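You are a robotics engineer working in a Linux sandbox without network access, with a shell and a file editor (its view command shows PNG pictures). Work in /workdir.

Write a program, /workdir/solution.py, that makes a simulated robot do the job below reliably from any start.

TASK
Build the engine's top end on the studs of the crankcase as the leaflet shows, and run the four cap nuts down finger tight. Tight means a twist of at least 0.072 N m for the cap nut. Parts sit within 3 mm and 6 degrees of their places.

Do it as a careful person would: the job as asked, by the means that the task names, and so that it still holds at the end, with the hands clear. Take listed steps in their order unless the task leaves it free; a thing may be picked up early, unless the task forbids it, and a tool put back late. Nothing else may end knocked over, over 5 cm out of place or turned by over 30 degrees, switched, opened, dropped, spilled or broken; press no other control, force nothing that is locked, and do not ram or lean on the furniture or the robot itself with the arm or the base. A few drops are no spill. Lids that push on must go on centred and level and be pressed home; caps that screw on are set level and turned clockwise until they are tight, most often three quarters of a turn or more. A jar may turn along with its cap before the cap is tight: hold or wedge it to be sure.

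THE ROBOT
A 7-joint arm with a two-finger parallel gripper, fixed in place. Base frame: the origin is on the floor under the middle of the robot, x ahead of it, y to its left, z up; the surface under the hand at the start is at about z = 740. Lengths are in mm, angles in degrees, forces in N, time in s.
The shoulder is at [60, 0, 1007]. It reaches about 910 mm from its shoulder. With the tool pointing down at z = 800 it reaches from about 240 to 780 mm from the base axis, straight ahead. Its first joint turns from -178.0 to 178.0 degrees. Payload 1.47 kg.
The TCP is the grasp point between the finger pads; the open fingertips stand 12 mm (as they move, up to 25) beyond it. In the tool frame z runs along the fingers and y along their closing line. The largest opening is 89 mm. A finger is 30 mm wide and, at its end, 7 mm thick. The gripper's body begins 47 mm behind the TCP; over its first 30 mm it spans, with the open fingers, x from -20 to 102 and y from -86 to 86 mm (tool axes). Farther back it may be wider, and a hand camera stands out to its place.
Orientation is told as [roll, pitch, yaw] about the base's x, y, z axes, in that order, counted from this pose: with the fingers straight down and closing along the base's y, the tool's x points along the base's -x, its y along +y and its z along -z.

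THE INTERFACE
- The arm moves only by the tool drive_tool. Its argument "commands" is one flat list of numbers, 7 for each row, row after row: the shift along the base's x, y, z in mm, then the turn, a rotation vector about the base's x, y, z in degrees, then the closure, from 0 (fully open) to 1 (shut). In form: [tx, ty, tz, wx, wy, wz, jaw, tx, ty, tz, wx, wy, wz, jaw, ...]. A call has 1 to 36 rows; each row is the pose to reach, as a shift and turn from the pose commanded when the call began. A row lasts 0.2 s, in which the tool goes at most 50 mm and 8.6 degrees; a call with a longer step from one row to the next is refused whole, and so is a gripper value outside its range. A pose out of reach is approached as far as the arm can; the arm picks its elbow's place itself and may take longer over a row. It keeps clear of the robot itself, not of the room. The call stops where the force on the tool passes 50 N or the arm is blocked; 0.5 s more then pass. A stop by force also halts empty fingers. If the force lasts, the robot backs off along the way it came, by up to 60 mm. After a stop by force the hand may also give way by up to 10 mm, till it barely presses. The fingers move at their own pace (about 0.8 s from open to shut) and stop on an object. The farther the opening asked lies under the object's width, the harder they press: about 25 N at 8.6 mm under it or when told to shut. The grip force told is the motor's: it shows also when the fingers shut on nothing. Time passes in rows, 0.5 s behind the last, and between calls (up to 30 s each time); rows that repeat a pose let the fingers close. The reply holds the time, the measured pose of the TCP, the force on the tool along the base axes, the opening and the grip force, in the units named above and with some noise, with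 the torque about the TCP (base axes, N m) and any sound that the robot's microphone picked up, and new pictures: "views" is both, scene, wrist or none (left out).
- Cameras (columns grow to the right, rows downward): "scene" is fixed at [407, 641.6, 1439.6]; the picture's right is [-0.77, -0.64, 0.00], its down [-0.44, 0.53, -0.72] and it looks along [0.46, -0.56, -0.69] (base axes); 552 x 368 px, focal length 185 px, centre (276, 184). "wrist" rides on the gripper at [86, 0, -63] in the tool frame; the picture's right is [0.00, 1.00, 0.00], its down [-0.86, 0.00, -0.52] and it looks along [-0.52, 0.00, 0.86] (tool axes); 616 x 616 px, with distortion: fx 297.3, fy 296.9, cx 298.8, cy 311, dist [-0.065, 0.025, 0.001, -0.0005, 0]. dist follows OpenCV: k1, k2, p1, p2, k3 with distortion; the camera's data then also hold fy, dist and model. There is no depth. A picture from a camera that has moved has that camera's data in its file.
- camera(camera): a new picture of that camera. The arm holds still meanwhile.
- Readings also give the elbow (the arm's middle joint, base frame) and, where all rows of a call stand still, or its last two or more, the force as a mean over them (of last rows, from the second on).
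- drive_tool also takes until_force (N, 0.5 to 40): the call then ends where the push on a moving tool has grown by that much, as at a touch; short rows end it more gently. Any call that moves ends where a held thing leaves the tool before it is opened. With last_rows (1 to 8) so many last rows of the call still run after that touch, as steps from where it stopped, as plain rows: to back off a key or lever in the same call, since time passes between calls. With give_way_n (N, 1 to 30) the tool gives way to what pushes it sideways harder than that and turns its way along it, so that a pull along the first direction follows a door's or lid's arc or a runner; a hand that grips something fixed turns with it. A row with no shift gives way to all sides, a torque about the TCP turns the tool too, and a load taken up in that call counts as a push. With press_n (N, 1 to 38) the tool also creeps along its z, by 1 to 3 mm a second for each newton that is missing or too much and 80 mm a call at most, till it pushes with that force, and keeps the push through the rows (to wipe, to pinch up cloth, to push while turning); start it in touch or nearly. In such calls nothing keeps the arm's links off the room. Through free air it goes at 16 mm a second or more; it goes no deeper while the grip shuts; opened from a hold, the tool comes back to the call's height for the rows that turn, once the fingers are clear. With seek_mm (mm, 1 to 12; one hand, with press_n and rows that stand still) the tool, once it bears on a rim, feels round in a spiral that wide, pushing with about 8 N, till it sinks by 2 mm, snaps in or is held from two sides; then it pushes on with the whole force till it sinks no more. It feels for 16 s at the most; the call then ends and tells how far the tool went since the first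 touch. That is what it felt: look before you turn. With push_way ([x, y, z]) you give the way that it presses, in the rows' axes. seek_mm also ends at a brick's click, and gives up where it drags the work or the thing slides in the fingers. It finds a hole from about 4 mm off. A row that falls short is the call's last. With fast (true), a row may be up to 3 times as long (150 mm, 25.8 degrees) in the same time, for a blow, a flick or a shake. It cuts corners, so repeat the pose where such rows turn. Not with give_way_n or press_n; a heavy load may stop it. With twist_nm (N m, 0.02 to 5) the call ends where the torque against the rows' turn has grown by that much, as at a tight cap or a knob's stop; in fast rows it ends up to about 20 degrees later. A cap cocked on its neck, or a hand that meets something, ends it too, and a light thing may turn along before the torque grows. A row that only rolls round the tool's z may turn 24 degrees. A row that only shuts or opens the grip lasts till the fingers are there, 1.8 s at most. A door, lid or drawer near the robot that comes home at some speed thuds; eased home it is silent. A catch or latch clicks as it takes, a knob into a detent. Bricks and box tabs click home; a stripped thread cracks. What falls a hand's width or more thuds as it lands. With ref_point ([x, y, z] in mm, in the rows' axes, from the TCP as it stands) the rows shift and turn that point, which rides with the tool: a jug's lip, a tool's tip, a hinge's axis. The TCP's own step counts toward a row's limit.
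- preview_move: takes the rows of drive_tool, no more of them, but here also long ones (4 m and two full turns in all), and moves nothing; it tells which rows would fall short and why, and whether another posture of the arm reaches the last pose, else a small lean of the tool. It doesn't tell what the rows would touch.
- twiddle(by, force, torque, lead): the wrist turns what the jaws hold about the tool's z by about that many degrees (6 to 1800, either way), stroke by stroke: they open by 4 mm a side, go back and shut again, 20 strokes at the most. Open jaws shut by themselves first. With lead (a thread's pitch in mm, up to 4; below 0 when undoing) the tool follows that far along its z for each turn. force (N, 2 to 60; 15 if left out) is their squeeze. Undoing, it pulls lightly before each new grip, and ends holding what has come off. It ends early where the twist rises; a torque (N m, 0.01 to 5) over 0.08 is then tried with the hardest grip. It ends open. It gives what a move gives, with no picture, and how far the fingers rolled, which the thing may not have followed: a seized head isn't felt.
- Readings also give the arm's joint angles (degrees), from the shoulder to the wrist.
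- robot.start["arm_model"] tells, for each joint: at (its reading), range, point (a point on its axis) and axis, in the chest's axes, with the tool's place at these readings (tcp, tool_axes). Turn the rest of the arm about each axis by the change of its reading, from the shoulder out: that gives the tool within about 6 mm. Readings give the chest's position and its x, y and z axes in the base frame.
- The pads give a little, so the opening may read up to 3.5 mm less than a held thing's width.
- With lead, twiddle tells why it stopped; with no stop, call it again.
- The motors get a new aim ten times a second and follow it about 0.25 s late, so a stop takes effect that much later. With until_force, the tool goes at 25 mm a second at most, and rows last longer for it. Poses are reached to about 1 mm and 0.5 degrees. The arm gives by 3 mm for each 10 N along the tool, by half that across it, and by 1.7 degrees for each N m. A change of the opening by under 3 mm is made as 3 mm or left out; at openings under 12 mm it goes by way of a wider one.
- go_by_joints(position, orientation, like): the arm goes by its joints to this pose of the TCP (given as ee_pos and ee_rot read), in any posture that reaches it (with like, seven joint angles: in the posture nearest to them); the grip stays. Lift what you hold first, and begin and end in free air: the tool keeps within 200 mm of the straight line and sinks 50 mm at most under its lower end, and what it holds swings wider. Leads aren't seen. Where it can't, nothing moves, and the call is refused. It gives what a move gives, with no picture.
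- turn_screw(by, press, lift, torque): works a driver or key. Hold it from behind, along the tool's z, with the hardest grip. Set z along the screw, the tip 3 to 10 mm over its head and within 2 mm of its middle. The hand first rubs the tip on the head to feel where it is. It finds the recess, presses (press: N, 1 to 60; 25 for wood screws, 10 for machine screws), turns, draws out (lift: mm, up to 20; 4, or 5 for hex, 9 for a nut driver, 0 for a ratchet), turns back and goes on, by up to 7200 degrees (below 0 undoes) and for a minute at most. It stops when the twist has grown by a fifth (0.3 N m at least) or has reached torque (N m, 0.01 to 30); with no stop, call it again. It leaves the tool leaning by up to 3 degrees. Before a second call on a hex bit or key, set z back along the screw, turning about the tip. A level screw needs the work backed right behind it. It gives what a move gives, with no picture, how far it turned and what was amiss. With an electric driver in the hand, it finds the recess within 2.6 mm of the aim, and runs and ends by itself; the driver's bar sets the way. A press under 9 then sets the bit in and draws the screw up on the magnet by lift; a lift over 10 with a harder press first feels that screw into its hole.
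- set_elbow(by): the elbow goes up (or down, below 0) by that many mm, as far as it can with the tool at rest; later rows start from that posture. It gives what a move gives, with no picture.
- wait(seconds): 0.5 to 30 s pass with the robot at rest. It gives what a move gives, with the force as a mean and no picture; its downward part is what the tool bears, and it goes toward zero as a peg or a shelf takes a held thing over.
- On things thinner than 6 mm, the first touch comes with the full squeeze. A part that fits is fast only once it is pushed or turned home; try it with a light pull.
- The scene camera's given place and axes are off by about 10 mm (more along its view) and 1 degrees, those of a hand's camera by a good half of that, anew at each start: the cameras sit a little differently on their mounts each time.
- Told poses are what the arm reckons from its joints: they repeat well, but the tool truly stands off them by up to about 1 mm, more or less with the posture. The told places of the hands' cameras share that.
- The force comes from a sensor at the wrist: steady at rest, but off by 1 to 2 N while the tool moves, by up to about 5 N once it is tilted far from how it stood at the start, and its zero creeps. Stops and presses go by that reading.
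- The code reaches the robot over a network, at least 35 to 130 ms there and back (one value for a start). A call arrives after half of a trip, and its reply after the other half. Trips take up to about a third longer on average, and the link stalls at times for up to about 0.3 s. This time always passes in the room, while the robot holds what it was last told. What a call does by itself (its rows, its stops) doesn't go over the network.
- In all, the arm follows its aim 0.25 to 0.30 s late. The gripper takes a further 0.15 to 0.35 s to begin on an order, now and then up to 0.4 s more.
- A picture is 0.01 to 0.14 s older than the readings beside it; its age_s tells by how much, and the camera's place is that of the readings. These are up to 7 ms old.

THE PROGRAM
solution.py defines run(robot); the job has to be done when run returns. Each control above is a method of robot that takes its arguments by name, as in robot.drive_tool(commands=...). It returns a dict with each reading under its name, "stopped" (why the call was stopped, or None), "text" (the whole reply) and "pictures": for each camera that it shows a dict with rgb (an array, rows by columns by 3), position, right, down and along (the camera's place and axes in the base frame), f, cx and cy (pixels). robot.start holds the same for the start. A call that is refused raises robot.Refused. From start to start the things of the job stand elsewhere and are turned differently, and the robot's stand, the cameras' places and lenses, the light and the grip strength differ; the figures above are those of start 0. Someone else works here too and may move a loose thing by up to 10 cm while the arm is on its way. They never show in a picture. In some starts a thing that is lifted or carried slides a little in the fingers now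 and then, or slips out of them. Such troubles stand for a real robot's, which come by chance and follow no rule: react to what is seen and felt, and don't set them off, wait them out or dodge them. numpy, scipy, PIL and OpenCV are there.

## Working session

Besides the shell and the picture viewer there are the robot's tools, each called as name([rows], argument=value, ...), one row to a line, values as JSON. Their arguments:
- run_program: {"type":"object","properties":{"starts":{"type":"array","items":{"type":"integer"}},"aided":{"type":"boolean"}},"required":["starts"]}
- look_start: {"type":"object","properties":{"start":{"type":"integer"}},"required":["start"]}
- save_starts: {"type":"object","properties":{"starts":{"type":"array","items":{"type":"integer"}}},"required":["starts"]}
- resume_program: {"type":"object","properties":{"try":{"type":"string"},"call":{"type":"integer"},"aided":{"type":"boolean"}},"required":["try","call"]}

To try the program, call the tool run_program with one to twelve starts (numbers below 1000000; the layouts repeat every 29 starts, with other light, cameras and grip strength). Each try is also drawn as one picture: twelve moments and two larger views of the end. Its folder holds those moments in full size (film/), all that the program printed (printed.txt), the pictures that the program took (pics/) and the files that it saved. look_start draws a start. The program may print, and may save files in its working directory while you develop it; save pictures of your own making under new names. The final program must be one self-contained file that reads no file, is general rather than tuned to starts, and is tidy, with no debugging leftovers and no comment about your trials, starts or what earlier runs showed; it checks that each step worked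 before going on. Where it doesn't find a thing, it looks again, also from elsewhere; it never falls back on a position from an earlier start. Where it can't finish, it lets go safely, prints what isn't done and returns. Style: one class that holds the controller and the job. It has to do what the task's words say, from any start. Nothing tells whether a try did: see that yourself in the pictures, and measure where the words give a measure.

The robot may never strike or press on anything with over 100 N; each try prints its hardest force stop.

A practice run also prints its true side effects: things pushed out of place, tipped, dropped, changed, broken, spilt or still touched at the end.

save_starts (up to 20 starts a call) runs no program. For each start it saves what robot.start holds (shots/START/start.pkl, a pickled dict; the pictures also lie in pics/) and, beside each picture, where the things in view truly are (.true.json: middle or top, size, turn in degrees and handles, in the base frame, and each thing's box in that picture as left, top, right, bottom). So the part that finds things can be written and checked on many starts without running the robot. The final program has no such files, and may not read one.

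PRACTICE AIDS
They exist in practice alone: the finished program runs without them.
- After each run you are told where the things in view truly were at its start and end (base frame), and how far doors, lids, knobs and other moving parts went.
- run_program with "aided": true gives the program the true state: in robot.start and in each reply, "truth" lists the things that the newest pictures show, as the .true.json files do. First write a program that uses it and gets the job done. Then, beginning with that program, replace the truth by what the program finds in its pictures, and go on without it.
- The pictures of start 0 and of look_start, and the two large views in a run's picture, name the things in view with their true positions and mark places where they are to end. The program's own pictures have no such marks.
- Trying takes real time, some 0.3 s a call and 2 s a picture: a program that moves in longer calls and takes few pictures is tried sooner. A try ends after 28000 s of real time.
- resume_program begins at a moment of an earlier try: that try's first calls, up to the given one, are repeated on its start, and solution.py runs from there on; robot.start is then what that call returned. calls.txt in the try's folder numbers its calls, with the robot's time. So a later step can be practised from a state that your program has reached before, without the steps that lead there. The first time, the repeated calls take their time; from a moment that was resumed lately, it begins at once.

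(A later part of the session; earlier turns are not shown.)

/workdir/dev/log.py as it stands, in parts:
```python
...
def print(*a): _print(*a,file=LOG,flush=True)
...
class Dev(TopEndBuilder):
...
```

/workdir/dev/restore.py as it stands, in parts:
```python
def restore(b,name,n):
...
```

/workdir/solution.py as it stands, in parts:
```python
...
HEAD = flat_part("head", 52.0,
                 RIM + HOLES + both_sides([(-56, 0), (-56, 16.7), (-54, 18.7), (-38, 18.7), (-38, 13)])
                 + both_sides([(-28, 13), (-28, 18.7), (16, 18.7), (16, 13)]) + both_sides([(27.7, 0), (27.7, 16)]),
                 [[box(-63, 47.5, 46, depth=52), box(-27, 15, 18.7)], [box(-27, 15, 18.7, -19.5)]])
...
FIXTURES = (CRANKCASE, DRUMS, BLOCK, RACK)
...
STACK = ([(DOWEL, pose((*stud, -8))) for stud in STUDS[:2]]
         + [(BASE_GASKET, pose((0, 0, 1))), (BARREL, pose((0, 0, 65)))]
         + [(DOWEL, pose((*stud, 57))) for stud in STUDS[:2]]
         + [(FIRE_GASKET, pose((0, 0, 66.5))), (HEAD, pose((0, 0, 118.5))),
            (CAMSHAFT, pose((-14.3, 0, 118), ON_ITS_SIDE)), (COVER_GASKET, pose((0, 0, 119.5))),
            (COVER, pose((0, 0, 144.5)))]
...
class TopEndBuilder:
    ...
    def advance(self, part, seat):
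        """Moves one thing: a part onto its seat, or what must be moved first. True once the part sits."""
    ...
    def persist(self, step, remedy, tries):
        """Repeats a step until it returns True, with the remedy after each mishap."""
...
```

```bash
cd /workdir; cp -r src /tmp/src_pre074; (nohup bash -c '. ./par.sh; par /tmp/feas.py > /tmp/feas_out.txt 2>&1' >/dev/null 2>&1 &); cat src/00_head.py src/10_init.py src/30_camera.py
```

```text
"""Builds an engine's top end on the studs of its crankcase.

Lengths are in mm and angles in degrees. A pose is a 4 x 4 matrix. A part's frame
has its origin on the cylinder's axis in its top face, x away from the chain
tunnel and z up; the engine's frame is the same, on the crankcase's deck.
"""
import contextlib
import functools
import heapq
import itertools
import re

import cv2
import numpy as np
from scipy import fft, ndimage
from scipy.optimize import least_squares
from scipy.spatial.transform import Rotation

UP = np.array([0.0, 0.0, 1.0])
TOOL_DOWN = np.diag([-1.0, 1.0, -1.0])
ON_ITS_SIDE = np.array([[0.0, 0.0, 1.0], [0.0, 1.0, 0.0], [-1.0, 0.0, 0.0]])
FULL_OPEN = 88.8
CAMERA_PITCH = 31.2
SHADE_STEPS = np.float32(4000)
BENCH_SHADE = np.sqrt(np.float32([88, 100, 80]))


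class Mishap(Exception):
    """A step didn't go as planned; it may be tried again."""


SETBACKS = (Mishap, ValueError, cv2.error)


class Record:
    """A bundle of named values that equals only itself."""

    def __init__(self, **values):
        self.__dict__.update(values)


def unit(v):
    v = np.asarray(v, float)
    return v / np.maximum(np.linalg.norm(v, axis=-1, keepdims=True), 1e-9)


def spin(vector):
    """Rotation matrix of a rotation vector."""
    return cv2.Rodrigues(np.radians(np.asarray(vector, float)))[0]


def turn_of(matrix):
    """Rotation vector of a rotation matrix."""
    return Rotation.from_matrix(matrix[:3, :3]).as_rotvec(degrees=True)


def pose(position=(0, 0, 0), rotation=None):
    result = np.eye(4)
    result[:3, 3] = position
    if rotation is not None:
        result[:3, :3] = rotation
    return result


def flat(x, y, z, yaw=0.0):
    return pose((x, y, z), spin((0, 0, yaw)))


def inverse(frame):
    return pose(-frame[:3, :3].T @ frame[:3, 3], frame[:3, :3].T)


def carry(frame, points):
    return np.asarray(points, float) @ frame[:3, :3].T + frame[:3, 3]


def shifted(frame, shift):
    return pose(frame[:3, 3] + shift, frame[:3, :3])


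def gap(a, b):
    """Distance and angle between two poses."""
    return np.linalg.norm(b[:3, 3] - a[:3, 3]), np.linalg.norm(turn_of(b @ inverse(a)))


def blend(a, b, part):
    return pose(a[:3, 3] + part * (b[:3, 3] - a[:3, 3]), spin(part * turn_of(b @ inverse(a))) @ a[:3, :3])


def heading(vector):
    return np.degrees(np.arctan2(vector[1], vector[0]))


def bearing(angle):
    return np.array([np.cos(np.radians(angle)), np.sin(np.radians(angle)), 0.0])


def wrap(angle):
    return (angle + 180.0) % 360.0 - 180.0


def angle_between(a, b):
    return np.degrees(np.arccos(np.clip(unit(a) @ unit(b), -1, 1)))


def attitude(side, lean=0.0, roll=0.0):
    """Tool axes with the camera toward the heading `side` and the hand leaning that way."""
    return spin((0, 0, side + 180)) @ spin((0, -lean, 0)) @ spin((roll, 0, 0)) @ TOOL_DOWN


def tip_reach(width):
    """How far the fingertips stand beyond the TCP; they move on an arc."""
    swing = 35.5 - (FULL_OPEN - width) / 2
    return np.sqrt(55.0 ** 2 - swing ** 2) - 30.0


def first(entry):
    return entry[0]


def climb(rate, values, moves, steps):
    """Raises rate(values) by trying each move at each step size; returns the rate and the values."""
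    best = rate(values)
    for step in steps:
        for move in itertools.chain(*zip(moves, -moves)):
            while (score := rate(values + step * move)) > best:
                values, best = values + step * move, score
    return best, values


def disc(radius):
    x, y = np.mgrid[-int(radius):int(radius) + 1, -int(radius):int(radius) + 1]
    return (np.hypot(x, y) <= radius + 0.25).astype(np.uint8)


def peaks(score, radius, least):
    """Indices of the local maxima above a level, the highest first."""
    score = score.astype(np.float32)
    tops = np.argwhere((score > least) & (score >= cv2.dilate(score, disc(radius))))
    return [tuple(top) for top in tops[np.argsort(-score[tuple(tops.T)])]]


def light_of(shades):
    """Logarithm of the brightness. Shades are the square roots of red, green and blue."""
    return 2 * np.log(shades.mean(-1))


def tint_of(shades):
    """Logarithms of red over green and of green over blue."""
    return -2 * np.diff(np.log(shades), axis=-1)


def brass_of(shades):
    red, yellow = np.moveaxis(tint_of(shades), -1, 0)
    return np.clip((yellow - np.maximum(np.abs(red), 0.2) - 0.15) / 0.2, 0, 1)


def steel_of(shades):
    red, yellow = np.moveaxis(tint_of(shades), -1, 0)
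    grey = 0.18 - np.maximum(np.abs(red - 0.05) - 0.02, np.abs(yellow - 0.04))
    return np.clip(np.minimum(red - 0.5 * yellow + 0.14, grey) / 0.08, 0, 1)


def casting_of(shades):
    """Grey or black, even in the glow of the wood; neither green nor brightly warm."""
    red, yellow = np.moveaxis(tint_of(shades), -1, 0)
    return np.clip(np.minimum(red - 0.5 * yellow + 0.15, 0.26 - red * shades.mean(-1) / 10) / 0.08, 0, 1)


def circling(radius):
    """Rows that go round three times in a circle that grows and shrinks again, and rock about the vertical."""
    phase = np.linspace(0, 6 * np.pi, 34)
    rows = np.zeros((len(phase), 6))
    rows[:, [0, 1, 5]] = np.sin(np.outer(phase, (1, 1, 1.4)) + (0, np.pi / 2, 0))
    return radius * np.abs(np.sin(phase / 6))[:, None] ** 0.5 * rows


def lying(frame):
    return abs(frame[2, 2]) < 0.7


def corners(low, high):
    return np.array(list(itertools.product(*zip(low, high))), float)


def hand_pieces(width):
    """The hand as hexahedra in the tool frame: four corners at each of two levels."""
    def prism(x0, y0, z0, x1, y1, z1):
        return np.array([[x, y, z] for xs, ys, z in ((x0, y0, z0), (x1, y1, z1))
                         for x in xs for y in ys], float)

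    tip, half = tip_reach(width), width / 2
    finger = [prism((-15, 15), (half, half + 7), tip, (-15, 15), (half, half + 7), tip - 15),
              prism((-16, 16), (half, half + 10), tip - 15, (-16, 16), (half, half + 11), tip - 38),
              prism((-16, 16), (half + 2, half + 20), tip - 38, (-16, 16), (half + 2, half + 30), tip - 55),
              prism((-8, 8), (half + 5, half + 36), tip - 55, (-8, 8), (25, half + 42), tip - 80)]
    body = [prism((-20, 29), (-49, 49), -47, (-38, 38), (-45, 45), -150),
            prism((-58, -20), (-17, 17), -77, (-58, -20), (-17, 17), -116),
            prism((80, 100), (-20, 20), -52, (72, 110), (-20, 20), -75),
            prism((60, 110), (-20, 20), -75, (30, 90), (-20, 20), -115)]
    return finger + [piece * (1, -1, 1) for piece in finger] + body


@functools.cache
def hand_points(width, fineness=1):
    """Points on the fingers and on the rest of the hand, close enough that no stud fits between them."""
    def skin(piece, spacing):
        piece = piece.reshape(2, 2, 2, 3)
        counts = [int(np.linalg.norm(np.diff(piece, axis=axis), axis=-1).max() / spacing) + 2 for axis in range(3)]
        a, b, c = (np.linspace((1, 0), (0, 1), count) for count in counts)
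        outer = np.pad(np.zeros(np.subtract(counts, 2), bool), 1, constant_values=True)
        return np.einsum("ai,bj,ck,ijkn->abcn", a, b, c, piece)[outer]

    pieces = hand_pieces(width)
    return [np.asfortranarray(np.vstack([skin(piece, spacing / fineness) for piece in group]), np.float32)
            for group, spacing in ((pieces[:8], 4.5), (pieces[8:], 7))]



class TopEndBuilder:
    """The controller and the job."""

    def __init__(self, robot):
        self.robot = robot
        start = robot.start
        self.read(start)
        self.jaw = 0.0
        self.aim = self.tool
        model = start["arm_model"]
        chest = np.array(start["chest position"])
        self.arm = Record(at=np.array(model["at"]), limits=np.array(model["range"]),
                          points=np.array(model["point"]) + chest, axes=unit(model["axis"]),
                          tool=self.tool.copy())
        self.shoulder = self.arm.points[0]
        self.mount = self.told_axes = None
        self.balance = np.ones(3, np.float32)
        self.bench = 740.0
        self.area = self.to_cells = self.engine = self.drums = self.ground = None
        self.bench_top = np.zeros(2 * AREA[::-1] + 1, np.uint8)
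        self.overviews = []
        self.things = []
        self.built = []
        self.held = self.strayed = None
        self.fallen = set()
        self.failed = []
        self.unreached = []
        self.doubtful = []
        self.questioned = []
        self.scans = 0

    # ------------------------------------------------------------------ the hand camera

    def snap(self):
        """A picture from the hand, at rest."""
        picture = self.pause(views="wrist")["pictures"]["wrist"]
        told = np.array([picture["right"], picture["down"], picture["along"]]).T
        told = Rotation.from_matrix(told).as_matrix()
        if self.mount is None:
            self.mount = pose(told.T @ (picture["position"] - self.tool[:3, 3]))
            self.told_axes = self.tool[:3, :3].T @ told
        lens = np.array([[picture["f"], 0, picture["cx"]], [0, picture["fy"], picture["cy"]], [0, 0, 1]])
        return self.develop(self.expose(picture["rgb"], lens=lens, dist=np.array(picture["dist"], float),
                                        told=pose(self.tool[:3, 3], told), tool=self.tool.copy(), width=self.width))

    @staticmethod
    def expose(rgb, **values):
        shades = cv2.GaussianBlur(np.sqrt(np.float32(rgb) + 4), (0, 0), 0.7)
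        return Record(grey=cv2.cvtColor(np.ascontiguousarray(rgb), cv2.COLOR_RGB2GRAY),
                      shades=np.uint16(SHADE_STEPS * shades), **values)

    def develop(self, view):
        """Sets the camera's true pose, and the mask of what the hand doesn't hide."""
        view.eye = view.told @ self.mount
        view.clear = np.ones_like(view.grey)
        weights = np.linspace(0, 1, 6)[:, None, None, None]
        for piece in hand_pieces(view.width)[:9]:
            points = (weights * piece[:, None] + (1 - weights) * piece[None]).reshape(-1, 3)
            local = carry(inverse(view.eye) @ view.tool, points)
            ahead = np.hypot(local[:, 0], local[:, 1]) < 2.2 * local[:, 2]
            if ahead.sum() > 2:
                pixels = self.project(view, carry(view.tool, points[ahead]))
                cv2.fillConvexPoly(view.clear, cv2.convexHull(np.round(pixels).astype(np.int32)), 0)
        view.clear[[0, -1]] = view.clear[:, [0, -1]] = 0
        view.clear = cv2.erode(view.clear, np.ones((5, 5), np.uint8))
        return view

    @staticmethod
    def project(view, points):
        local = carry(inverse(view.eye), points)
        depth = np.maximum(local[..., 2], 0.3 * np.hypot(local[..., 0], local[..., 1]) + 1e-6)
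        x, y = local[..., 0] / depth, local[..., 1] / depth
        k1, k2, p1, p2, k3 = view.dist
        r = x * x + y * y
        gain = 1 + r * (k1 + r * (k2 + r * k3))
        u = x * gain + 2 * p1 * x * y + p2 * (r + 2 * x * x)
        v = y * gain + 2 * p2 * x * y + p1 * (r + 2 * y * y)
        return np.stack([u * view.lens[0, 0] + view.lens[0, 2], v * view.lens[1, 1] + view.lens[1, 2]], -1)

    @staticmethod
    def sight_lines(view, pixels):
        """Directions in the camera's frame, with a depth of one."""
        pixels = np.asarray(pixels, float).reshape(-1, 1, 2)
        plane = cv2.undistortPointsIter(pixels, view.lens, view.dist, None, None, (3, 20, 1e-8))[:, 0]
        return np.c_[plane, np.ones(len(plane))]

    @staticmethod
    def sample(image, pixels, mode=cv2.INTER_LINEAR):
        flat_pixels = np.asarray(pixels, np.float32).reshape(-1, 2)
        count = len(flat_pixels)
        padded = np.resize(flat_pixels, (count // 512 + 1, 512, 2))
        values = cv2.remap(image, padded, None, mode, borderMode=cv2.BORDER_REPLICATE)
        return values.reshape(-1, *image.shape[2:])[:count].reshape(*np.shape(pixels)[:-1], *image.shape[2:])

    @staticmethod
    def lattice(frame, half_x, half_y, step):
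        """Points of a level grid round a frame's origin: rows along y, columns along x."""
        x, y = np.meshgrid(np.arange(-half_x, half_x + step / 2, step), np.arange(-half_y, half_y + step / 2, step))
        return carry(frame, np.stack([x, y, np.zeros_like(x)], -1))

    def shades(self, view, pixels):
        return self.sample(view.shades, pixels) * (self.balance / SHADE_STEPS)

    def balance_colours(self, views):
        """Takes out the cast of the light and the camera, going by the green of the bench."""
        shades = np.vstack([view.shades[::6, ::6].reshape(-1, 3) for view in views]) / SHADE_STEPS
        red, yellow = tint_of(shades).T
        green = shades[(np.abs(yellow - red - 0.38) < 0.16) & (red < 0.15)]
        if len(green) > 300:
            self.balance = BENCH_SHADE / np.median(green, 0)

    def unhidden(self, view, pixels):
        return self.sample(view.clear, pixels, cv2.INTER_NEAREST) > 0

    def rectify(self, view, points):
        """The picture's shades at the points, and where it shows them."""
        pixels = self.project(view, points)
        return self.shades(view, pixels), self.unhidden(view, pixels)

    def calibrate(self, views):
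        """Finds how the camera truly sits on the hand from features that the pictures share."""
        sift, matcher = cv2.SIFT_create(1500, contrastThreshold=0.015, enable_precise_upscale=True), cv2.BFMatcher()
        features = []
        for view in views:
            mask = cv2.erode(view.clear, np.ones((51, 51), np.uint8))
            spots, marks = sift.detectAndCompute(view.grey, mask)
            features.append((self.sight_lines(view, [spot.pt for spot in spots]), marks))
        pairs, lines = [], []
        for i, j in itertools.combinations(range(len(views)), 2):
            for best, second in matcher.knnMatch(features[i][1], features[j][1], k=2):
                if best.distance < 0.7 * second.distance:
                    pairs.append((i, j))
                    lines.append((features[i][0][best.queryIdx], features[j][0][best.trainIdx]))
        pairs, lines = np.array(pairs), unit(lines)
        told, mount = np.array([view.told for view in views]), self.mount

        def misses(change, chosen):
            eyes = (told @ mount @ pose(change[:3], spin(change[3:])))[pairs[chosen]]
            rays = np.einsum("nkij,nkj->nki", eyes[..., :3, :3], lines[chosen])
            base = eyes[:, 1, :3, 3] - eyes[:, 0, :3, 3]
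            normals = np.cross(base[:, None], rays)
            return 300 * np.sum(rays[:, 0] * normals[:, 1], -1) / np.sqrt(np.sum(normals ** 2, (1, 2)) + 1e-6)

        change = np.zeros(6)
        for gate, scale in ((30, 4), (6, 1), (2, 0.4)):
            chosen = np.abs(misses(change, slice(None))) < gate
            change = least_squares(misses, change, args=(chosen,), loss="cauchy", f_scale=scale).x
        self.mount = mount @ pose(change[:3], spin(change[3:]))
        for view in views:
            self.develop(view)
        return np.sum(np.abs(misses(change, slice(None))) < 1)

    def camera_pose(self, eye, side, tilt):
        """The tool pose that puts the camera at `eye`, looking away from `side`, `tilt` off the vertical."""
        rotation = attitude(side, tilt - CAMERA_PITCH)
        return pose(eye - rotation @ self.told_axes @ self.mount[:3, 3], rotation)
```

```bash
cd /workdir; cat src/50_finding.py src/52_toppled.py
```

```text
    # ------------------------------------------------------------------ finding things

    def showing(self, views, point, relief, most=4):
        """The views that show a point best."""
        over = np.r_[point[:2], max(point[2] + 8, self.lookup(relief, point))]
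        good = [view for view in views if self.rectify(view, point[None])[1][0]
                and self.in_sight(relief, view.eye[:3, 3], over)]
        return sorted(good, key=lambda view: np.linalg.norm(view.eye[:3, 3] - point))[:most]

    def zone_grid(self, zone, level, step):
        return self.lattice(shifted(zone.frame, level * UP), *zone.half, step)

    def blend_views(self, views, grid, relief, measure):
        """The mean of a measure of the views' shades over a grid; the steeper a view, the more it counts."""
        total, count, coarse = 0, 1e-3, grid[::4, ::4]
        for view in views:
            shades, seen = self.rectify(view, grid)
            eye = view.eye[:3, 3]
            weight = unit(eye - coarse)[..., 2] ** 6 * (0.02 + self.in_sight(relief, eye, coarse))
            weight = cv2.resize(weight, seen.shape[::-1]) * cv2.erode(seen.astype(np.uint8), disc(3))
            total, count = total + weight * measure(shades), count + weight
        return total / count

    def spot_flat(self, views, zone, relief, part):
        """Looks for the lines of a part's top face among the edges seen at that height."""
        def directions(image):
            doubled = np.sum((cv2.Sobel(image, -1, 1, 0) + 1j * cv2.Sobel(image, -1, 0, 1)) ** 2, -1)
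            return doubled / (np.abs(doubled) + 8)

        grid = self.zone_grid(zone, part.height + (RACK.height if part.tint else 0), 2)
        field = self.blend_views(views, grid, relief, directions)
        field = cv2.GaussianBlur(field.real, (0, 0), 0.7) + 1j * cv2.GaussianBlur(field.imag, (0, 0), 0.7)
        size = [fft.next_fast_len(length + 80) for length in field.shape]
        spectrum = fft.fft2(field.astype(np.complex64), size)
        points, tangents = part.lines[:, 0] + 1j * part.lines[:, 1], part.lines[:, 3] + 1j * part.lines[:, 4]
        best, yaws = np.zeros(field.shape), np.zeros(field.shape)
        for yaw in np.arange(0, 360, 240 / np.abs(points).max()):
            turn = np.exp(1j * np.radians(yaw))
            pattern, cells = np.zeros(size, np.complex64), np.round(points * turn / 2)
            np.add.at(pattern, (cells.imag.astype(int), cells.real.astype(int)), -(tangents * turn) ** 2 / len(points))
            score = fft.ifft2(spectrum * fft.fft2(pattern).conj()).real[:len(field), :field.shape[1]]
            yaws[score > best] = yaw
            best = np.maximum(best, score)
        return [(best[top], pose(grid[top], zone.frame[:3, :3]) @ flat(0, 0, 0, yaws[top]))
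                for top in peaks(best, 8, 0.08)[:5]]

    def spot_patches(self, views, zone, relief, part):
        """Looks for small patches of a part's metal; the guesses have it on its side."""
        guesses, grids = [], [self.zone_grid(zone, level, 2) for level in ((7, 19) if part is NUT else (5, 15))]
        if part is NUT and self.built:
            grids.append(grids[0] + (self.lookup(relief, grids[0]) - self.bench)[..., None] * UP)
        for grid in grids:
            metal = self.blend_views(views, grid, relief, METALS[part]) * self.open_to(part, relief, grid)
            score = cv2.GaussianBlur(metal, (0, 0), 1.5) - 2 * cv2.GaussianBlur(metal, (0, 0), 7)
            guesses += [(score[top], pose(grid[top], ON_ITS_SIDE) @ pose(-part.height / 2 * UP))
                        for top in peaks(score, 5, 0.1)]
        return guesses

    def open_to(self, part, relief, points):
        """Where metal that is seen may be the part's: many of the known things are as grey as a dowel."""
        return (part is not DOWEL) | (self.lookup(relief, points) < points[..., 2] - 1.3)

    def spot_bores(self, views, zone, relief, part):
        """Looks for a bright rim round a dark bore, a dowel's height over whatever can bear it."""
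        def rims(shades):
            light = light_of(shades)
            around = np.sort([np.roll(light, step, (0, 1)) for step in np.int32(ring(0, 0, 4.2)[::2, :2].round())], 0)
            return np.clip(around[1] - cv2.blur(light, (3, 3)), 0, 0.6)

        guesses = []
        for level in (0, 8, 12.5):
            grid = self.zone_grid(zone, level + part.height, 1)
            bears = np.abs(self.lookup(relief, grid) - self.bench - level) < 3
            score = self.blend_views(views, grid, relief, rims) * cv2.dilate(bears.astype(np.uint8), disc(2))
            guesses += [(score[top], pose(grid[top] - part.height * UP)) for top in peaks(score, 6, 0.06)]
        return guesses

    def spot_bands(self, views, zone, relief, part):
        """Looks for the camshaft's four bright bands and its black sprocket."""
        spots = [[(x, y, 0) for x in part.profile[:, 0].reshape(-1, 2).mean(1)] for y in (-5, 0, 5)]
        guesses = []
        for level in (23, 33):
            grid = self.zone_grid(zone, level, 1.5)
            light = cv2.blur(self.blend_views(views, grid, relief, light_of), (2, 2))
            best, yaws = np.zeros(light.shape), np.zeros(light.shape)
            for yaw in range(0, 360, 6):
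                steps = np.int32(np.round(carry(flat(0, 0, 0, yaw), spots) / 1.5))
                score = self.banding(np.mean([[np.roll(light, -step[1::-1], (0, 1)) for step in row]
                                              for row in steps], 0))
                yaws[score > best] = yaw
                best = np.maximum(best, score)
            best *= self.lookup(relief, grid) < self.bench + 20
            guesses += [(best[top], pose(grid[top] - 8 * UP, zone.frame[:3, :3] @ spin((0, 0, yaws[top])) @ ON_ITS_SIDE))
                        for top in peaks(best, 8, 0.05)]
        return guesses

    @staticmethod
    def banding(levels):
        """How much the camshaft's bands stand out, from the light on each of its nine sections."""
        bands, gaps = levels[2::2], levels[1::2]
        steps = np.minimum(bands - gaps, np.concatenate([bands[:-1] - gaps[1:], bands[-1:] - gaps[-1:]]))
        return np.minimum(0.5 * (bands.min(0) - levels[0]), steps.min(0) + steps.mean(0))

    def light(self, view, points):
        return light_of(self.rectify(view, points)[0])

    def contrast(self, views, part, frame):
        """How clearly a dowel's bore or the camshaft's bands show."""
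        def light(view, points):
            return self.light(view, carry(frame, points))

        results = []
        for view in views:
            eye = carry(inverse(frame), view.eye[:3, 3])
            if part is DOWEL:
                rim, bore = (light(view, ring(0, 0, radius, DOWEL.height * (eye[2] > 0))[:, :3]) for radius in (4.2, 1))
                results.append(0.5 * (np.percentile(rim, 25) - bore.mean()))
            else:
                z, radius = part.profile.reshape(-1, 2, 2).mean(1).T
                levels = np.array([light(view, np.c_[np.outer(radius, bearing(heading(eye) + turn)[:2]), z])
                                   for turn in range(-50, 51, 20)])
                results.append(self.banding(np.r_[np.sort(levels[:, 0])[1], levels[:, 1:].mean(0)]))
        return np.percentile(results, 70)

    def sheen(self, views, frame):
        """How much a bright streak along a dowel stands out from both its flanks."""
        streaks = []
        for view in views:
            side = heading(carry(inverse(frame), view.eye[:3, 3]))
            skin = [[5 * bearing(side + turn) + z * UP for z in range(4, 13, 2)] for turn in range(-75, 76, 15)]
            light = np.median(self.light(view, carry(frame, skin)), 1)
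            streaks.append(np.max(light - np.maximum(np.minimum.accumulate(light), np.minimum.accumulate(light[::-1])[::-1])))
        return np.mean(streaks)

    def ending(self, views, frame):
        """How clearly the grey stops at one end of a dowel at least; the margin of a leaflet goes on."""
        beyond = carry(frame, [[(0, 0, z) for z in end] for end in ((-6, -9, -12), (22, 25, 28))])
        return min(1.5 - 1.5 * np.median([steel_of(self.rectify(view, beyond)[0]).mean(1) for view in views], 0).min(), 1)

    def gasket_tint(self, views, frame):
        """The colour of a gasket's two long sides."""
        spots = carry(frame, [(x, y, 0) for x in range(-14, 15, 4) for y in (-33, 33)])
        samples = [tint_of(shades)[seen] for shades, seen in (self.rectify(view, spots) for view in views)]
        return np.median(np.vstack(samples + [np.zeros((1, 2))]), 0)

    def lined(self, views, part, frame):
        """Whether a gasket's colour shows round its rim; the grey one is darker than the metal under it."""
        spots = carry(frame, RIM_BAND)
        shades = np.vstack([shades[seen] for shades, seen in (self.rectify(view, spots) for view in views)])
        alike = np.linalg.norm(tint_of(shades) - part.tint, axis=1) < 0.2
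        return np.sum(alike & ((light_of(shades) < 4.5) | (part is not FIRE_GASKET))) > 0.4 * len(shades)

    def weigh(self, views, part, guess, relief):
        """A thing fitted near a guess; its score tells how well the pictures bear it out."""
        if part is NUT:
            return self.weigh_patch(views, part, guess, relief)
        if part is DOWEL and lying(guess):
            thing = self.weigh_patch(views, part, guess, relief)
            thing.pose = self.fit_part(views, part, thing.pose, (1.5, 1.5, 1, 3, 3, 8), (3, 2, 2))[0]
            thing.score *= min(self.sheen(views, thing.pose) / 0.42, 1) * self.ending(views, thing.pose)
            return thing
        if part is DOWEL:
            frame, score = self.fit_part(views, part, guess, (2, 2, 0.7, 2, 2, 2), (3, 2, 2))
        elif part is CAMSHAFT:
            frame, score = self.fit_camshaft(views, guess, (3, 3, 4, 8, 8, 4))
        else:
            frame, score = self.fit_part(views, part, guess, (3, 3, 1.5, 1, 1, 4))
        if part.tint and np.linalg.norm(self.gasket_tint(views, frame) - part.tint) > 0.25:
            score = 0.0
        if part in CASTINGS and frame[2, 3] < self.bench + part.height - 6:
            score = 0.0
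        if part.profile is not None:
            score *= np.clip(self.contrast(views, part, frame) / 0.25, 0, 1)
        return Record(part=part, pose=frame, score=score, relaid=0)

    def fit_camshaft(self, views, guess, slack):
        """The camshaft's bands look alike from both ends; its black sprocket tells which way round it lies."""
        def sprocket_shade(frame):
            samples = (self.rectify(view, carry(frame, SPROCKET))[0].max(-1) for view in views)
            return np.prod([np.percentile(shades, 35) for shades in samples])

        frame, share = self.fit_part(views, CAMSHAFT, guess, slack)
        if sprocket_shade(frame @ END_FOR_END) < sprocket_shade(frame):
            return self.fit_part(views, CAMSHAFT, frame @ END_FOR_END, slack)
        return frame, share

    def weigh_patch(self, views, part, guess, relief):
        """Tries the ways a small part can rest round the guess's middle against its metal in the pictures."""
        middle = self.middle(part, guess)
        overlap = self.metal_overlap(views, part, middle, relief)
        supports = self.lookup(relief, middle + ring(0, 0, 4)[:, :3])

        def placed(tilt, values):
            return pose(middle + values[:3], spin((0, 0, 8 * values[3])) @ spin((0, tilt, 0))) @ pose(-part.height / 2 * UP)

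        def tried(tilt, values, steps):
            def rate(trial):
                frame = placed(tilt, trial)
                aloft = np.abs(carry(frame, bulk(part))[:, 2].min() - supports).min()
                return overlap(frame) - 0.012 * (2.5 if tilt == NUT_LEANING else aloft)

            return *climb(rate, values, np.eye(4)[:4 if tilt % 180 else 3], steps), tilt

        def turned(tilt):
            return max((tried(tilt, centred + (0, 0, 0, yaw / 8), (1,)) for yaw in range(0, 360, 45)), key=first)[1]

        uneven = np.ptp(self.lookup(relief, middle + ring(0, 0, 10)[:, :3])) > 3
        tilts = (NUT_LYING, 0, 180) + (NUT_LEANING,) * bool(uneven) if part is NUT else (90,)
        centred = tried(0, np.zeros(4), (3, 1.5))[1]
        starts = [(tilt, turned(tilt) if tilt % 180 else centred) for tilt in tilts]
        if part is NUT and self.on_stud(middle):
            starts = [(0, centred + (0, 0, lift, 0)) for lift in (0, 3, 6)]
        score, values, tilt = max((tried(*start, (1, 0.5, 0.5, 0.25)) for start in starts), key=first)
        return Record(part=part, pose=placed(tilt, values), score=score, relaid=0)

    def metal_overlap(self, views, part, middle, relief):
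        """A function that tells how well a part at a pose covers the metal that is seen at it and close round it."""
        cloud, large = bulk(part), part in CASTINGS
        pieces = HULLS[part] if large else [cloud[cloud[:, 2] < 2], cloud[np.hypot(cloud[:, 0], cloud[:, 1]) < 7]]
        level, grain = (self.bench, 2.8) if large else (middle[2], 0.5)
        patches = []
        for view in views:
            centre = self.project(view, middle)
            step = grain * view.lens[0, 0] / carry(inverse(view.eye), middle)[2]
            pixels = centre + step * np.moveaxis(np.mgrid[-36:37, -36:37][::-1], 0, -1)
            rays = self.sight_lines(view, pixels).reshape(*pixels.shape[:2], 3) @ view.eye[:3, :3].T
            points = view.eye[:3, 3] + rays * (level - view.eye[2, 3]) / rays[..., 2:]
            metal = METALS[part](self.shades(view, pixels)) * self.open_to(part, relief, points)
            if large:
                metal = cv2.morphologyEx(np.float32(metal), cv2.MORPH_OPEN, disc(1))
                metal = np.maximum(metal, ndimage.binary_erosion(ndimage.binary_fill_holes(metal > 0.5)))
            seen = self.unhidden(view, pixels) & (part is NUT or self.in_sight(relief, view.eye[:3, 3], points))
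            patches.append((view, centre, step, metal, seen))

        def overlap(frame):
            shared, either = 0, 200 * large + 1e-6
            for view, centre, step, metal, seen in patches:
                shape = np.zeros(metal.shape, np.uint8)
                for piece in pieces:
                    pixels = (self.project(view, carry(frame, piece)) - centre) / step + 36
                    cv2.fillConvexPoly(shape, cv2.convexHull(np.int32(16 * pixels + 0.5)), 255, cv2.LINE_AA, 4)
                near = seen * np.minimum(cv2.blur(shape, (29, 29)) / 40, 1)
                shared += np.sum(near * np.minimum(shape / 255, metal))
                either += np.sum(near * np.maximum(shape / 255, metal))
            return shared / either

        return overlap

    def find_fitted(self, views, part, seat):
        """The score and pose of a part that is on its seat or has stuck over it."""
        entry = self.entry_height(part, seat)
        if part is NUT:
            nut = self.weigh_patch(views, part, seat, np.full_like(self.ground, seat[2, 3]))
            return nut.score, nut.pose
        if part is DOWEL:
            frames = [shifted(seat, lift * UP) for lift in range(-2, 12)]
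            return max(((self.rim_glint(views, frame), frame) for frame in frames), key=first)
        slack = (2, 2, 4, 5, 5, 3)
        if part is CAMSHAFT:
            fits = [self.fit_camshaft(views, shifted(seat, lift * UP), slack) for lift in (0, 6, 12)]
        else:
            fits = [self.fit_part(views, part, shifted(seat, lift * UP), slack) for lift in np.arange(0, entry, 7)]
        return max(((share * (not part.tint or self.lined(views, part, frame)), frame) for frame, share in fits), key=first)

    def rim_glint(self, views, frame):
        """How clearly the bright rim of a dowel shows round a stud."""
        results = []
        for view in views:
            side = heading(carry(inverse(frame), view.eye[:3, 3]))
            arc = np.array([bearing(side + turn) for turn in range(-100, 101, 20)])
            rim, wall, stud = (self.light(view, carry(frame, radius * arc + (DOWEL.height + z) * UP))
                               for radius, z in ((4.3, -1), (5, -4.5), (3, 2.5)))
            results.append(5 * np.clip(rim - np.maximum(wall, stud), -0.1, 0.3).mean())
        return np.mean(results)

    def detect(self, views, part, zone, count=1, anew=None):
        """Up to `count` things of a kind in a zone, besides the known ones; one of those may be sought anew."""
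        relief, found = self.relief([anew]), []
        spotters = {NUT: [self.spot_patches], DOWEL: [self.spot_bores, self.spot_patches], CAMSHAFT: [self.spot_bands]}
        guesses = [sorted(spot(views, zone, relief, part), key=first, reverse=True)[:14]
                   for spot in spotters.get(part, [self.spot_flat])]
        for promise, guess in itertools.chain(*guesses):
            near = self.showing(views, self.middle(part, guess), relief)
            if len(near) > (part.profile is not None) and np.linalg.norm((guess[:3, 3] - self.shoulder)[:2]) < FARTHEST:
                thing = self.weigh(near, part, guess, relief)
                thing.score -= 0.15 * (len(near) == 1)
                doubts = self.doubts(thing) + 0.7 * (part is DOWEL and lying(guess))
                found.append((thing.score + promise / 2 - 0.3 * doubts, thing))
        chosen = []
        for _, thing in sorted(found, key=first, reverse=True):
            others = [self.middle(part, other.pose) for other in chosen + self.things
                      if other.part is part and other is not anew]
            apart = all(np.linalg.norm((self.middle(part, thing.pose) - other)[:2]) > 11 for other in others)
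            if apart and thing.score > part.least:
                chosen.append(thing)
        return chosen[:count]

    def doubts(self, thing):
        """How often a thing could not be found or reached at its place."""
        return sum(np.linalg.norm(place - self.middle(thing.part, thing.pose)) < 10 for place in self.doubtful)

    @staticmethod
    def middle(part, frame):
        return carry(frame, (0, 0, 0 if part.profile is None else part.profile[[0, -1], 0].mean()))

    def screens(self, without):
        """A relief of what hides a casting or is as grey as one: the tall things, and all beyond the bench."""
        relief = self.relief([without])
        return np.where((relief > self.bench + 23) | (self.bench_top == 0), relief + 20, np.float32(self.bench))

    def detect_toppled(self, views, part, zone, count=1, anew=None):
        """Looks for a casting that has fallen over, by its silhouette."""
        screens, grid, found = self.screens(anew), self.zone_grid(zone, part.height / 2, 4), []
        metal = self.blend_views(views, grid, screens, casting_of) * (self.lookup(screens, grid) == self.bench)
        for top in peaks(cv2.GaussianBlur(metal, (0, 0), 6), 15, 0.35)[:3]:
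            if len(near := self.showing(views, grid[top], screens)) > 1:
                fits = [self.face_up(near, part, *fit) for fit in self.fit_silhouette(near, part, grid[top], screens)]
                found += [Record(part=part, pose=frame, score=score, relaid=0) for score, frame in fits if score > 0.62]
        return sorted(found, key=lambda thing: -thing.score)[:count]

    def fit_silhouette(self, views, part, middle, screens):
        """Tries each face of a casting downward, then lets the best fits tilt as they would on something low."""
        overlap, cloud = self.metal_overlap(views, part, middle, screens), np.vstack(HULLS[part])

        def placed(rotation, values):
            rotation = spin(values[3:]) @ rotation
            turned = cloud @ rotation.T
            foot = np.r_[(turned.min(0) + turned.max(0))[:2] / 2, turned[:, 2].min()]
            return pose(np.r_[middle[:2], self.bench] + values[:3] - foot, rotation)

        def tried(rotation, values, moves, steps):
            def rate(trial):
                return overlap(placed(rotation, trial)) - max(-trial[2], trial[2] - 12, 0) / 100

            return *climb(rate, values, np.diag([1, 1, 1, 1.3, 1.3, 1.3])[moves], steps), rotation

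        fits = [tried(spin(yaw * UP) @ topple, np.zeros(6), [0, 1, 5], (10, 5))
                for topple in TOPPLES for yaw in range(0, 360, 45)]
        fits = [tried(rotation, values, slice(None), (6, 4, 3, 2, 1, 1))
                for _, values, rotation in sorted(fits, key=first)[-12:]]
        return [(score, placed(rotation, values)) for score, values, rotation in fits]

    def face_up(self, views, part, score, frame):
        """Amends a silhouette's score and pose by the lines of the top face, in the views that would show them."""
        facing = [view for view in views if angle_between(view.eye[:3, 3] - frame[:3, 3], frame[:3, 2]) < 72]
        if not facing:
            return score, frame
        fitted, share = self.fit_part(facing, part, frame, (2, 2, 2, 3, 3, 3))
        return score + 0.1 * (share - 0.7), fitted if share > 0.6 else frame
```

```bash
cd /workdir; cat src/57_looking.py
```

```text
    # ------------------------------------------------------------------ looking about

    def look(self, point, distance=215.0, slant=28.0, side=None, unlike=()):
        """A picture of a point: from about that far, that slant and that side, as reach and room allow."""
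        skyline, relief, options = self.skyline(), self.relief(), []
        side, spots = heading(self.aim[:3, 0]) if side is None else side, point + ring(0, 0, 4.5, -4)[::3, :3]
        for turn, tilt, farther in itertools.product(range(-180, 180, 30), range(-30, 51, 10), (0, 45, 100)):
            direction = np.sin(np.radians(tilt)) * bearing(side + turn) + np.cos(np.radians(tilt)) * UP
            cost = abs(abs(tilt) - slant) / 10 + abs(tilt - CAMERA_PITCH) / 40 + farther / 40 + abs(turn) / 100
            cost += 10 * any(angle_between(direction, view.eye[:3, 3] - point) < 35 for view in unlike)
            eye = point + (distance + farther) * direction
            cost += 7 * (1 - self.in_sight(relief, eye, spots).mean())
            options.append((cost, eye, side + turn, tilt))
        for _, *stand in sorted(options, key=first):
            tool = self.camera_pose(*stand)
            joints = None if self.barred(tool) else self.posture(tool)
            if joints is not None and not self.strain(joints) and self.clears(skyline, tool, joints):
                self.travel(tool)
                return self.snap()
        raise Mishap("there is no place to look from")

    def look_round(self, part, frame, count):
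        """Pairs of pictures of a part from different sides; pictures are taken as they are needed."""
        point = np.r_[self.middle(part, frame)[:2], carry(frame, bulk(part))[:, 2].max()]
        views = [self.look(point)]
        for _ in range(count):
            views.append(self.look(point, unlike=views))
            yield from ([view, views[-1]] for view in views[-2:-4:-1])

    def find_stand(self):
        """Looks round for the red plate under the crankcase; its place becomes the middle of the work area."""
        self.overviews.append(self.snap())
        foot, ahead = self.shoulder * (1, 1, 0), heading(self.tool[:3, 3] - self.shoulder)
        for turns in ((-35, 0, 35), (75, -75), (-115, 115)):
            for turn in turns:
                goal = self.camera_pose(foot + 450 * bearing(ahead + turn) + (self.bench + 490) * UP, ahead + turn + 25, 8)
                if (joints := self.solve(goal)) is not None and self.swing(goal, joints):
                    self.overviews.append(self.snap())
            self.balance_colours(self.overviews)
            score, self.area = self.spot_plate(self.overviews)
            if score > 200:
                self.to_cells = shifted(inverse(self.area), (*AREA, self.bench))
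                return
        raise Mishap("the crankcase is not in sight")

    def spot_plate(self, views):
        """The score of the best match for the plate's red border, and the engine's frame on the bench by it."""
        grid = self.lattice(flat(*self.shoulder[:2], self.bench + 8), 800, 800, 4)
        red, count = 0.0, 1e-3
        for view in views:
            shades, seen = self.rectify(view, grid)
            tint = tint_of(shades)
            red, count = red + (seen & (tint[..., 0] > 0.8) & (tint[..., 1] < 0.35)), count + seen
        red, matches = np.minimum(1, 2 * red / count).astype(np.float32), []
        for yaw in range(0, 180, 3):
            local = np.abs(self.lattice(flat(0, 0, 0, -yaw), 140, 140, 4))
            outside = np.maximum(local[..., 0] - 93, local[..., 1] - 72)
            score = cv2.filter2D(red, -1, np.float32(np.abs(outside + 11) < 11) - (np.abs(outside - 15.5) < 9.5))
            matches.append((score.max(), grid.reshape(-1, 3)[score.argmax()], yaw))
        score, centre, yaw = max(matches, key=first)
        yaw += 180 * (bearing(yaw + 90) @ (centre - self.shoulder) < 0)
        return score, flat(*centre[:2], self.bench, yaw) @ pose((5, 0, 0))

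    def scan(self):
        """Pictures of the whole work area, from other places each time."""
        shift, views = 45 * (self.scans > 0) * bearing(137 * self.scans), []
        for index, (x, y) in enumerate([(-255, -130), (-255, 130), (-85, 130), (-85, -130),
                                        (85, -130), (85, 130), (255, 130), (255, -130)]):
            point = carry(self.area, shift + (x, y, 0))
            side = heading(point - self.shoulder) + 70 * (-1) ** (index + self.scans + 1)
            views.append(self.look(point, 385, 8, side))
        self.scans += 1
        return views

    def look_about(self, point, **options):
        views = []
        for turn in (-135, -45, 45, 135):
            views.append(self.look(point, side=heading(point - self.shoulder) + turn, unlike=views, **options))
        return views

    def scan_engine(self):
        """Pictures of the crankcase and what stands close round it, from four sides."""
        return self.look_about(carry(self.area, (0, 0, DECK + 100)))

    def survey(self):
        """Finds the crankcase, trues the camera, and finds all the parts."""
        self.find_stand()
        beyond = np.arange(-AREA[1], AREA[1] + 1.0)[:, None] + np.zeros(2 * AREA[0] + 1) - 190
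        self.ground = np.float32(self.bench + np.clip(beyond / np.tan(np.radians(LEAFLET_LEAN)), 0, LEAFLET_HEIGHT))
        case = Record(part=CRANKCASE, pose=shifted(self.area, DECK * UP))
        self.things = [case]
        views = self.scan()
        self.balance_colours(views)
        close = self.scan_engine()
        self.overviews += views + close
        if self.calibrate(self.overviews) < 200:
            raise Mishap("the pictures have too little in common to true the camera")
        guess = shifted(self.spot_plate(views + close)[1], DECK * UP)
        case.pose, share = self.fit_part(close, CRANKCASE, guess, (6, 6, 1, 0.1, 0.1, 3), (12, 8, 5, 3, 2))
        if share < 0.4:
            raise Mishap("the crankcase's deck is not made out")
        self.engine = flat(*case.pose[:2, 3], self.bench + DECK, heading(case.pose[:3, 0]))
        self.drums = Record(part=DRUMS, pose=self.engine)
        self.things.append(self.drums)
        self.take_stock(views + close)
        return True

    def take_stock(self, views):
        """Forgets where the loose things were, and finds them in the pictures."""
        self.things = [thing for thing in self.things if self.stays_put(thing)]
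        zone = Record(frame=self.area, half=SEARCHED)
        for finder, parts in ((self.detect, (BLOCK, RACK, *CASTINGS)), (self.detect_toppled, CASTINGS),
                              (self.detect, (*GASKETS, CAMSHAFT, NUT, DOWEL))):
            for part in parts:
                if count := (4 if part in (NUT, DOWEL) else 1) - sum(thing.part is part for thing in self.things):
                    self.things += finder(views, part, zone, count)
        self.chart_clutter(self.overviews + views)

    def search_flanks(self, part, views):
        """Looks for a part farther along the bench, on both sides of the work area."""
        middle, half = (AREA[0] + SEARCHED[0]) / 2 - 10, (AREA[0] - SEARCHED[0]) / 2
        for x in (-middle, middle):
            zone, more = Record(frame=self.area @ pose((x, 0, 0)), half=(half, SEARCHED[1])), []
            for y in (-130, 0, 130):
                with contextlib.suppress(Mishap):
                    more.append(self.look(carry(zone.frame, (0, y, 0)), 300, 20, unlike=more[-1:]))
            yield from (thing for thing in self.detect(views + more, part, zone) if not self.doubts(thing))

    def on_engine(self, thing):
        x, y, z = carry(inverse(self.area), thing.pose[:3, 3])
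        return z > DECK - 15 and np.hypot(x, y) < 130

    def stays_put(self, thing):
        """Whether a thing is on the engine for certain; the fitted nuts can feign another one between them."""
        return self.on_engine(thing) and (thing.part is not NUT or self.on_stud(thing.pose[:3, 3]))

    def on_stud(self, point):
        return np.linalg.norm(carry(inverse(self.engine), point)[:2] - STUDS, axis=1).min() < 5

    def locate(self, thing):
        """Measures a thing from close by, and once more if it turns up off the place that was looked at."""
        part = thing.part
        for _ in range(3):
            middle = self.middle(part, thing.pose)
            zone = Record(frame=flat(*middle[:2], self.bench), half=[np.abs(bulk(part)).max() + 25] * 2)
            finds = (self.detect(views, part, zone, anew=thing) for views in self.look_round(part, thing.pose, 2))
            found = None if tilted(thing, ASKEW) else next(filter(None, finds), None)
            if part in CASTINGS and (not found or part in self.fallen and found[0].score < 0.8):
                views = self.look_about(carry(thing.pose, bulk(part)).mean(0), distance=260, slant=42)
                found = self.detect_toppled(views, part, zone, anew=thing) or found
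            if not found:
                break
            thing.pose = found[0].pose
            if np.linalg.norm(self.middle(part, thing.pose) - middle) < 15:
                return
        self.doubtful.append(middle)
        raise Mishap(f"the {part.name} is not where it was seen")

    def confirm(self, thing):
        """A last look from between the fingers, unless the thing was found at this place again after such a look."""
        relief, middle = self.relief([thing]), self.middle(thing.part, thing.pose)
        if tilted(thing, TOPPLED) or any(np.linalg.norm(middle - place) < 4 for place in self.questioned):
            return
        views = [self.snap()]
        if thing.part in CASTINGS or self.showing(views, middle - 5 * UP, relief):
            seen = self.weigh(views, thing.part, thing.pose, relief)
            aside = np.cross(self.middle(thing.part, seen.pose) - middle, unit(middle - views[0].eye[:3, 3]))
            if seen.score < thing.part.least * (1 if thing.part in CASTINGS else 0.5) or np.linalg.norm(aside) > 4.5:
                self.questioned.append(middle)
                raise Mishap(f"the {thing.part.name} may have been moved")

    def examine(self, part, seat):
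        """The pose of a part that is on its seat or has stuck over it; None if the pictures show none."""
        for views in self.look_round(part, seat, 4):
            score, frame = self.find_fitted(views, part, seat)
            if score > part.least:
                return frame
        return None

    def sits(self, thing, seat):
        off = self.middle(thing.part, thing.pose) - self.middle(thing.part, seat)
        errors = np.hypot(*off[:2]), abs(off[2]), angle_between(thing.pose[:3, 2], seat[:3, 2])
        return np.all(np.less(errors, (4, 3.5, 6) if thing.part is CAMSHAFT else (3, 2.3, 4.5)))
```

```bash
cd /workdir; ls runs/073_start303 | head -20; cat /tmp/o1 /tmp/o2 | cut -c1-330
```

```text
calls.txt
film
film.png
ground.pk
log.txt
meta.pk
moves.txt
pics
printed.txt
solution.py
```

View /workdir/runs/073_start303/film.png

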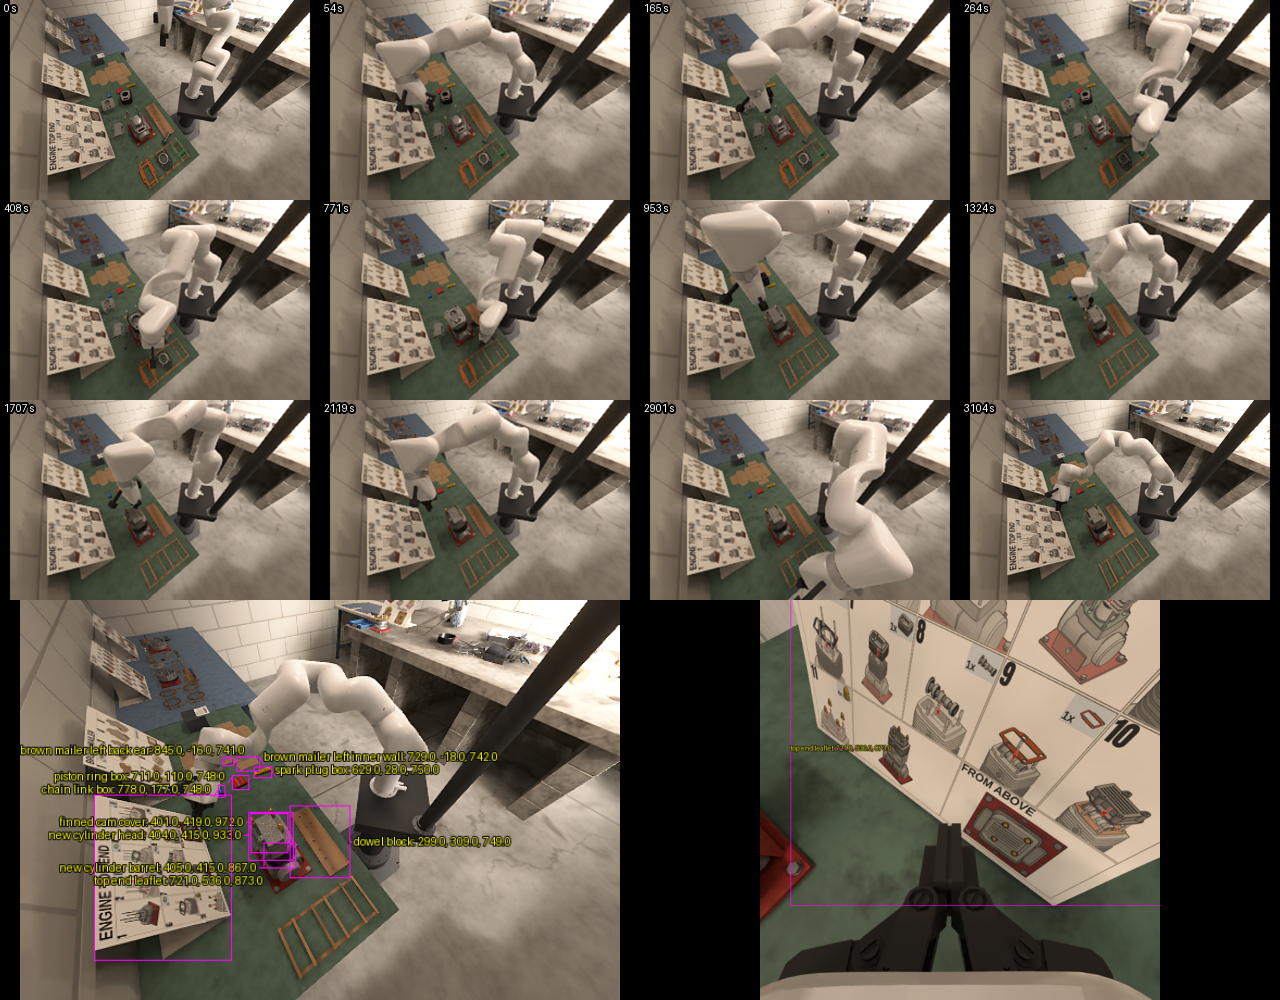

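```bash
cd /workdir; tail -4 runs/073_start290/calls.txt | cut -c1-200; cat > dev/x2.py <<'EOF'
def run(robot):
    cv2.setNumThreads(1)
    b=Dev(robot); restore(b,'073_start290',100000)
    try:
        b.built=[x for x in b.built if x.part not in FIXTURES]
        print(len(b.built),[x.part.name for x in b.built])
        b.persist(lambda: b.advance(HEAD,b.engine@STACK[7][1]), b.free_hand, 4)
    except Exception: print(traceback.format_exc())
EOF
cat src/[0-9]*.py dev/log.py dev/restore.py dev/x2.py > solution.py; python3 -m py_compile solution.py
```

```text
393 722.3 s drive_tool
394 727.5 s drive_tool
395 731.5 s drive_tool
396 732.3 s drive_tool
```

resume_program(try="073_start290", call=396)

```text
start 290: the program ran to its end; ended at 884 s after 87 calls; force stops 0; side effects: none; picture: runs/074_start290/film.png
truly, at the start (base frame, mm): new cylinder barrel middle [326.0, -33.0, 778.0], turned -77.0 degrees; new cylinder head middle [500.0, -31.0, 766.0], turned -102.0 degrees; finned cam cover middle [627.0, -59.0, 752.0], turned -102.0 degrees; base gasket middle [302.0, 451.0, 753.0], turned -91.0 degrees; fire ring gasket middle [414.0, 450.0, 753.0], turned -91.0 degrees; cover gasket middle [526.0, 448.0, 753.0], turned -91.0 degrees; hollow dowel middle [635.0, 160.0, 748.0], turned -62.0 degrees; hollow dowel middle [591.0, 335.0, 748.0], turned -40.0 degrees; hollow dowel middle [613.0, 268.0, 748.0], turned 28.0 degrees; hollow dowel middle [267.0, 281.0, 748.0], turned 21.0 degrees; new camshaft middle [493.0, 78.0, 755.0], turned -14.0 degrees; cap nut middle [609.0, 471.0, 748.0], turned 132.0 degrees; cap nut middle [470.0, 316.0, 748.0], turned -78.0 degrees; cap nut middle [591.0, 211.0, 748.0], turned 117.0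 degrees; cap nut middle [586.0, 77.0, 748.0], turned 155.0 degrees; dowel block middle [330.0, 207.0, 749.0], turned -90.0 degrees
truly, at the end (base frame, mm): new cylinder barrel middle [480.0, 208.0, 867.0], turned -90.0 degrees; new cylinder head middle [480.0, 209.0, 933.0], turned -90.0 degrees; finned cam cover middle [627.0, -59.0, 752.0], turned -102.0 degrees; cover gasket middle [526.0, 448.0, 753.0], turned -91.0 degrees; new camshaft middle [493.0, 78.0, 755.0], turned -14.0 degrees; cap nut middle [609.0, 471.0, 748.0], turned 132.0 degrees; cap nut middle [591.0, 211.0, 748.0], turned 117.0 degrees; cap nut middle [586.0, 77.0, 748.0], turned 155.0 degrees; dowel block middle [330.0, 207.0, 749.0], turned -90.0 degrees; gasket rest middle [414.0, 449.0, 746.0], turned -91.0 degrees
```

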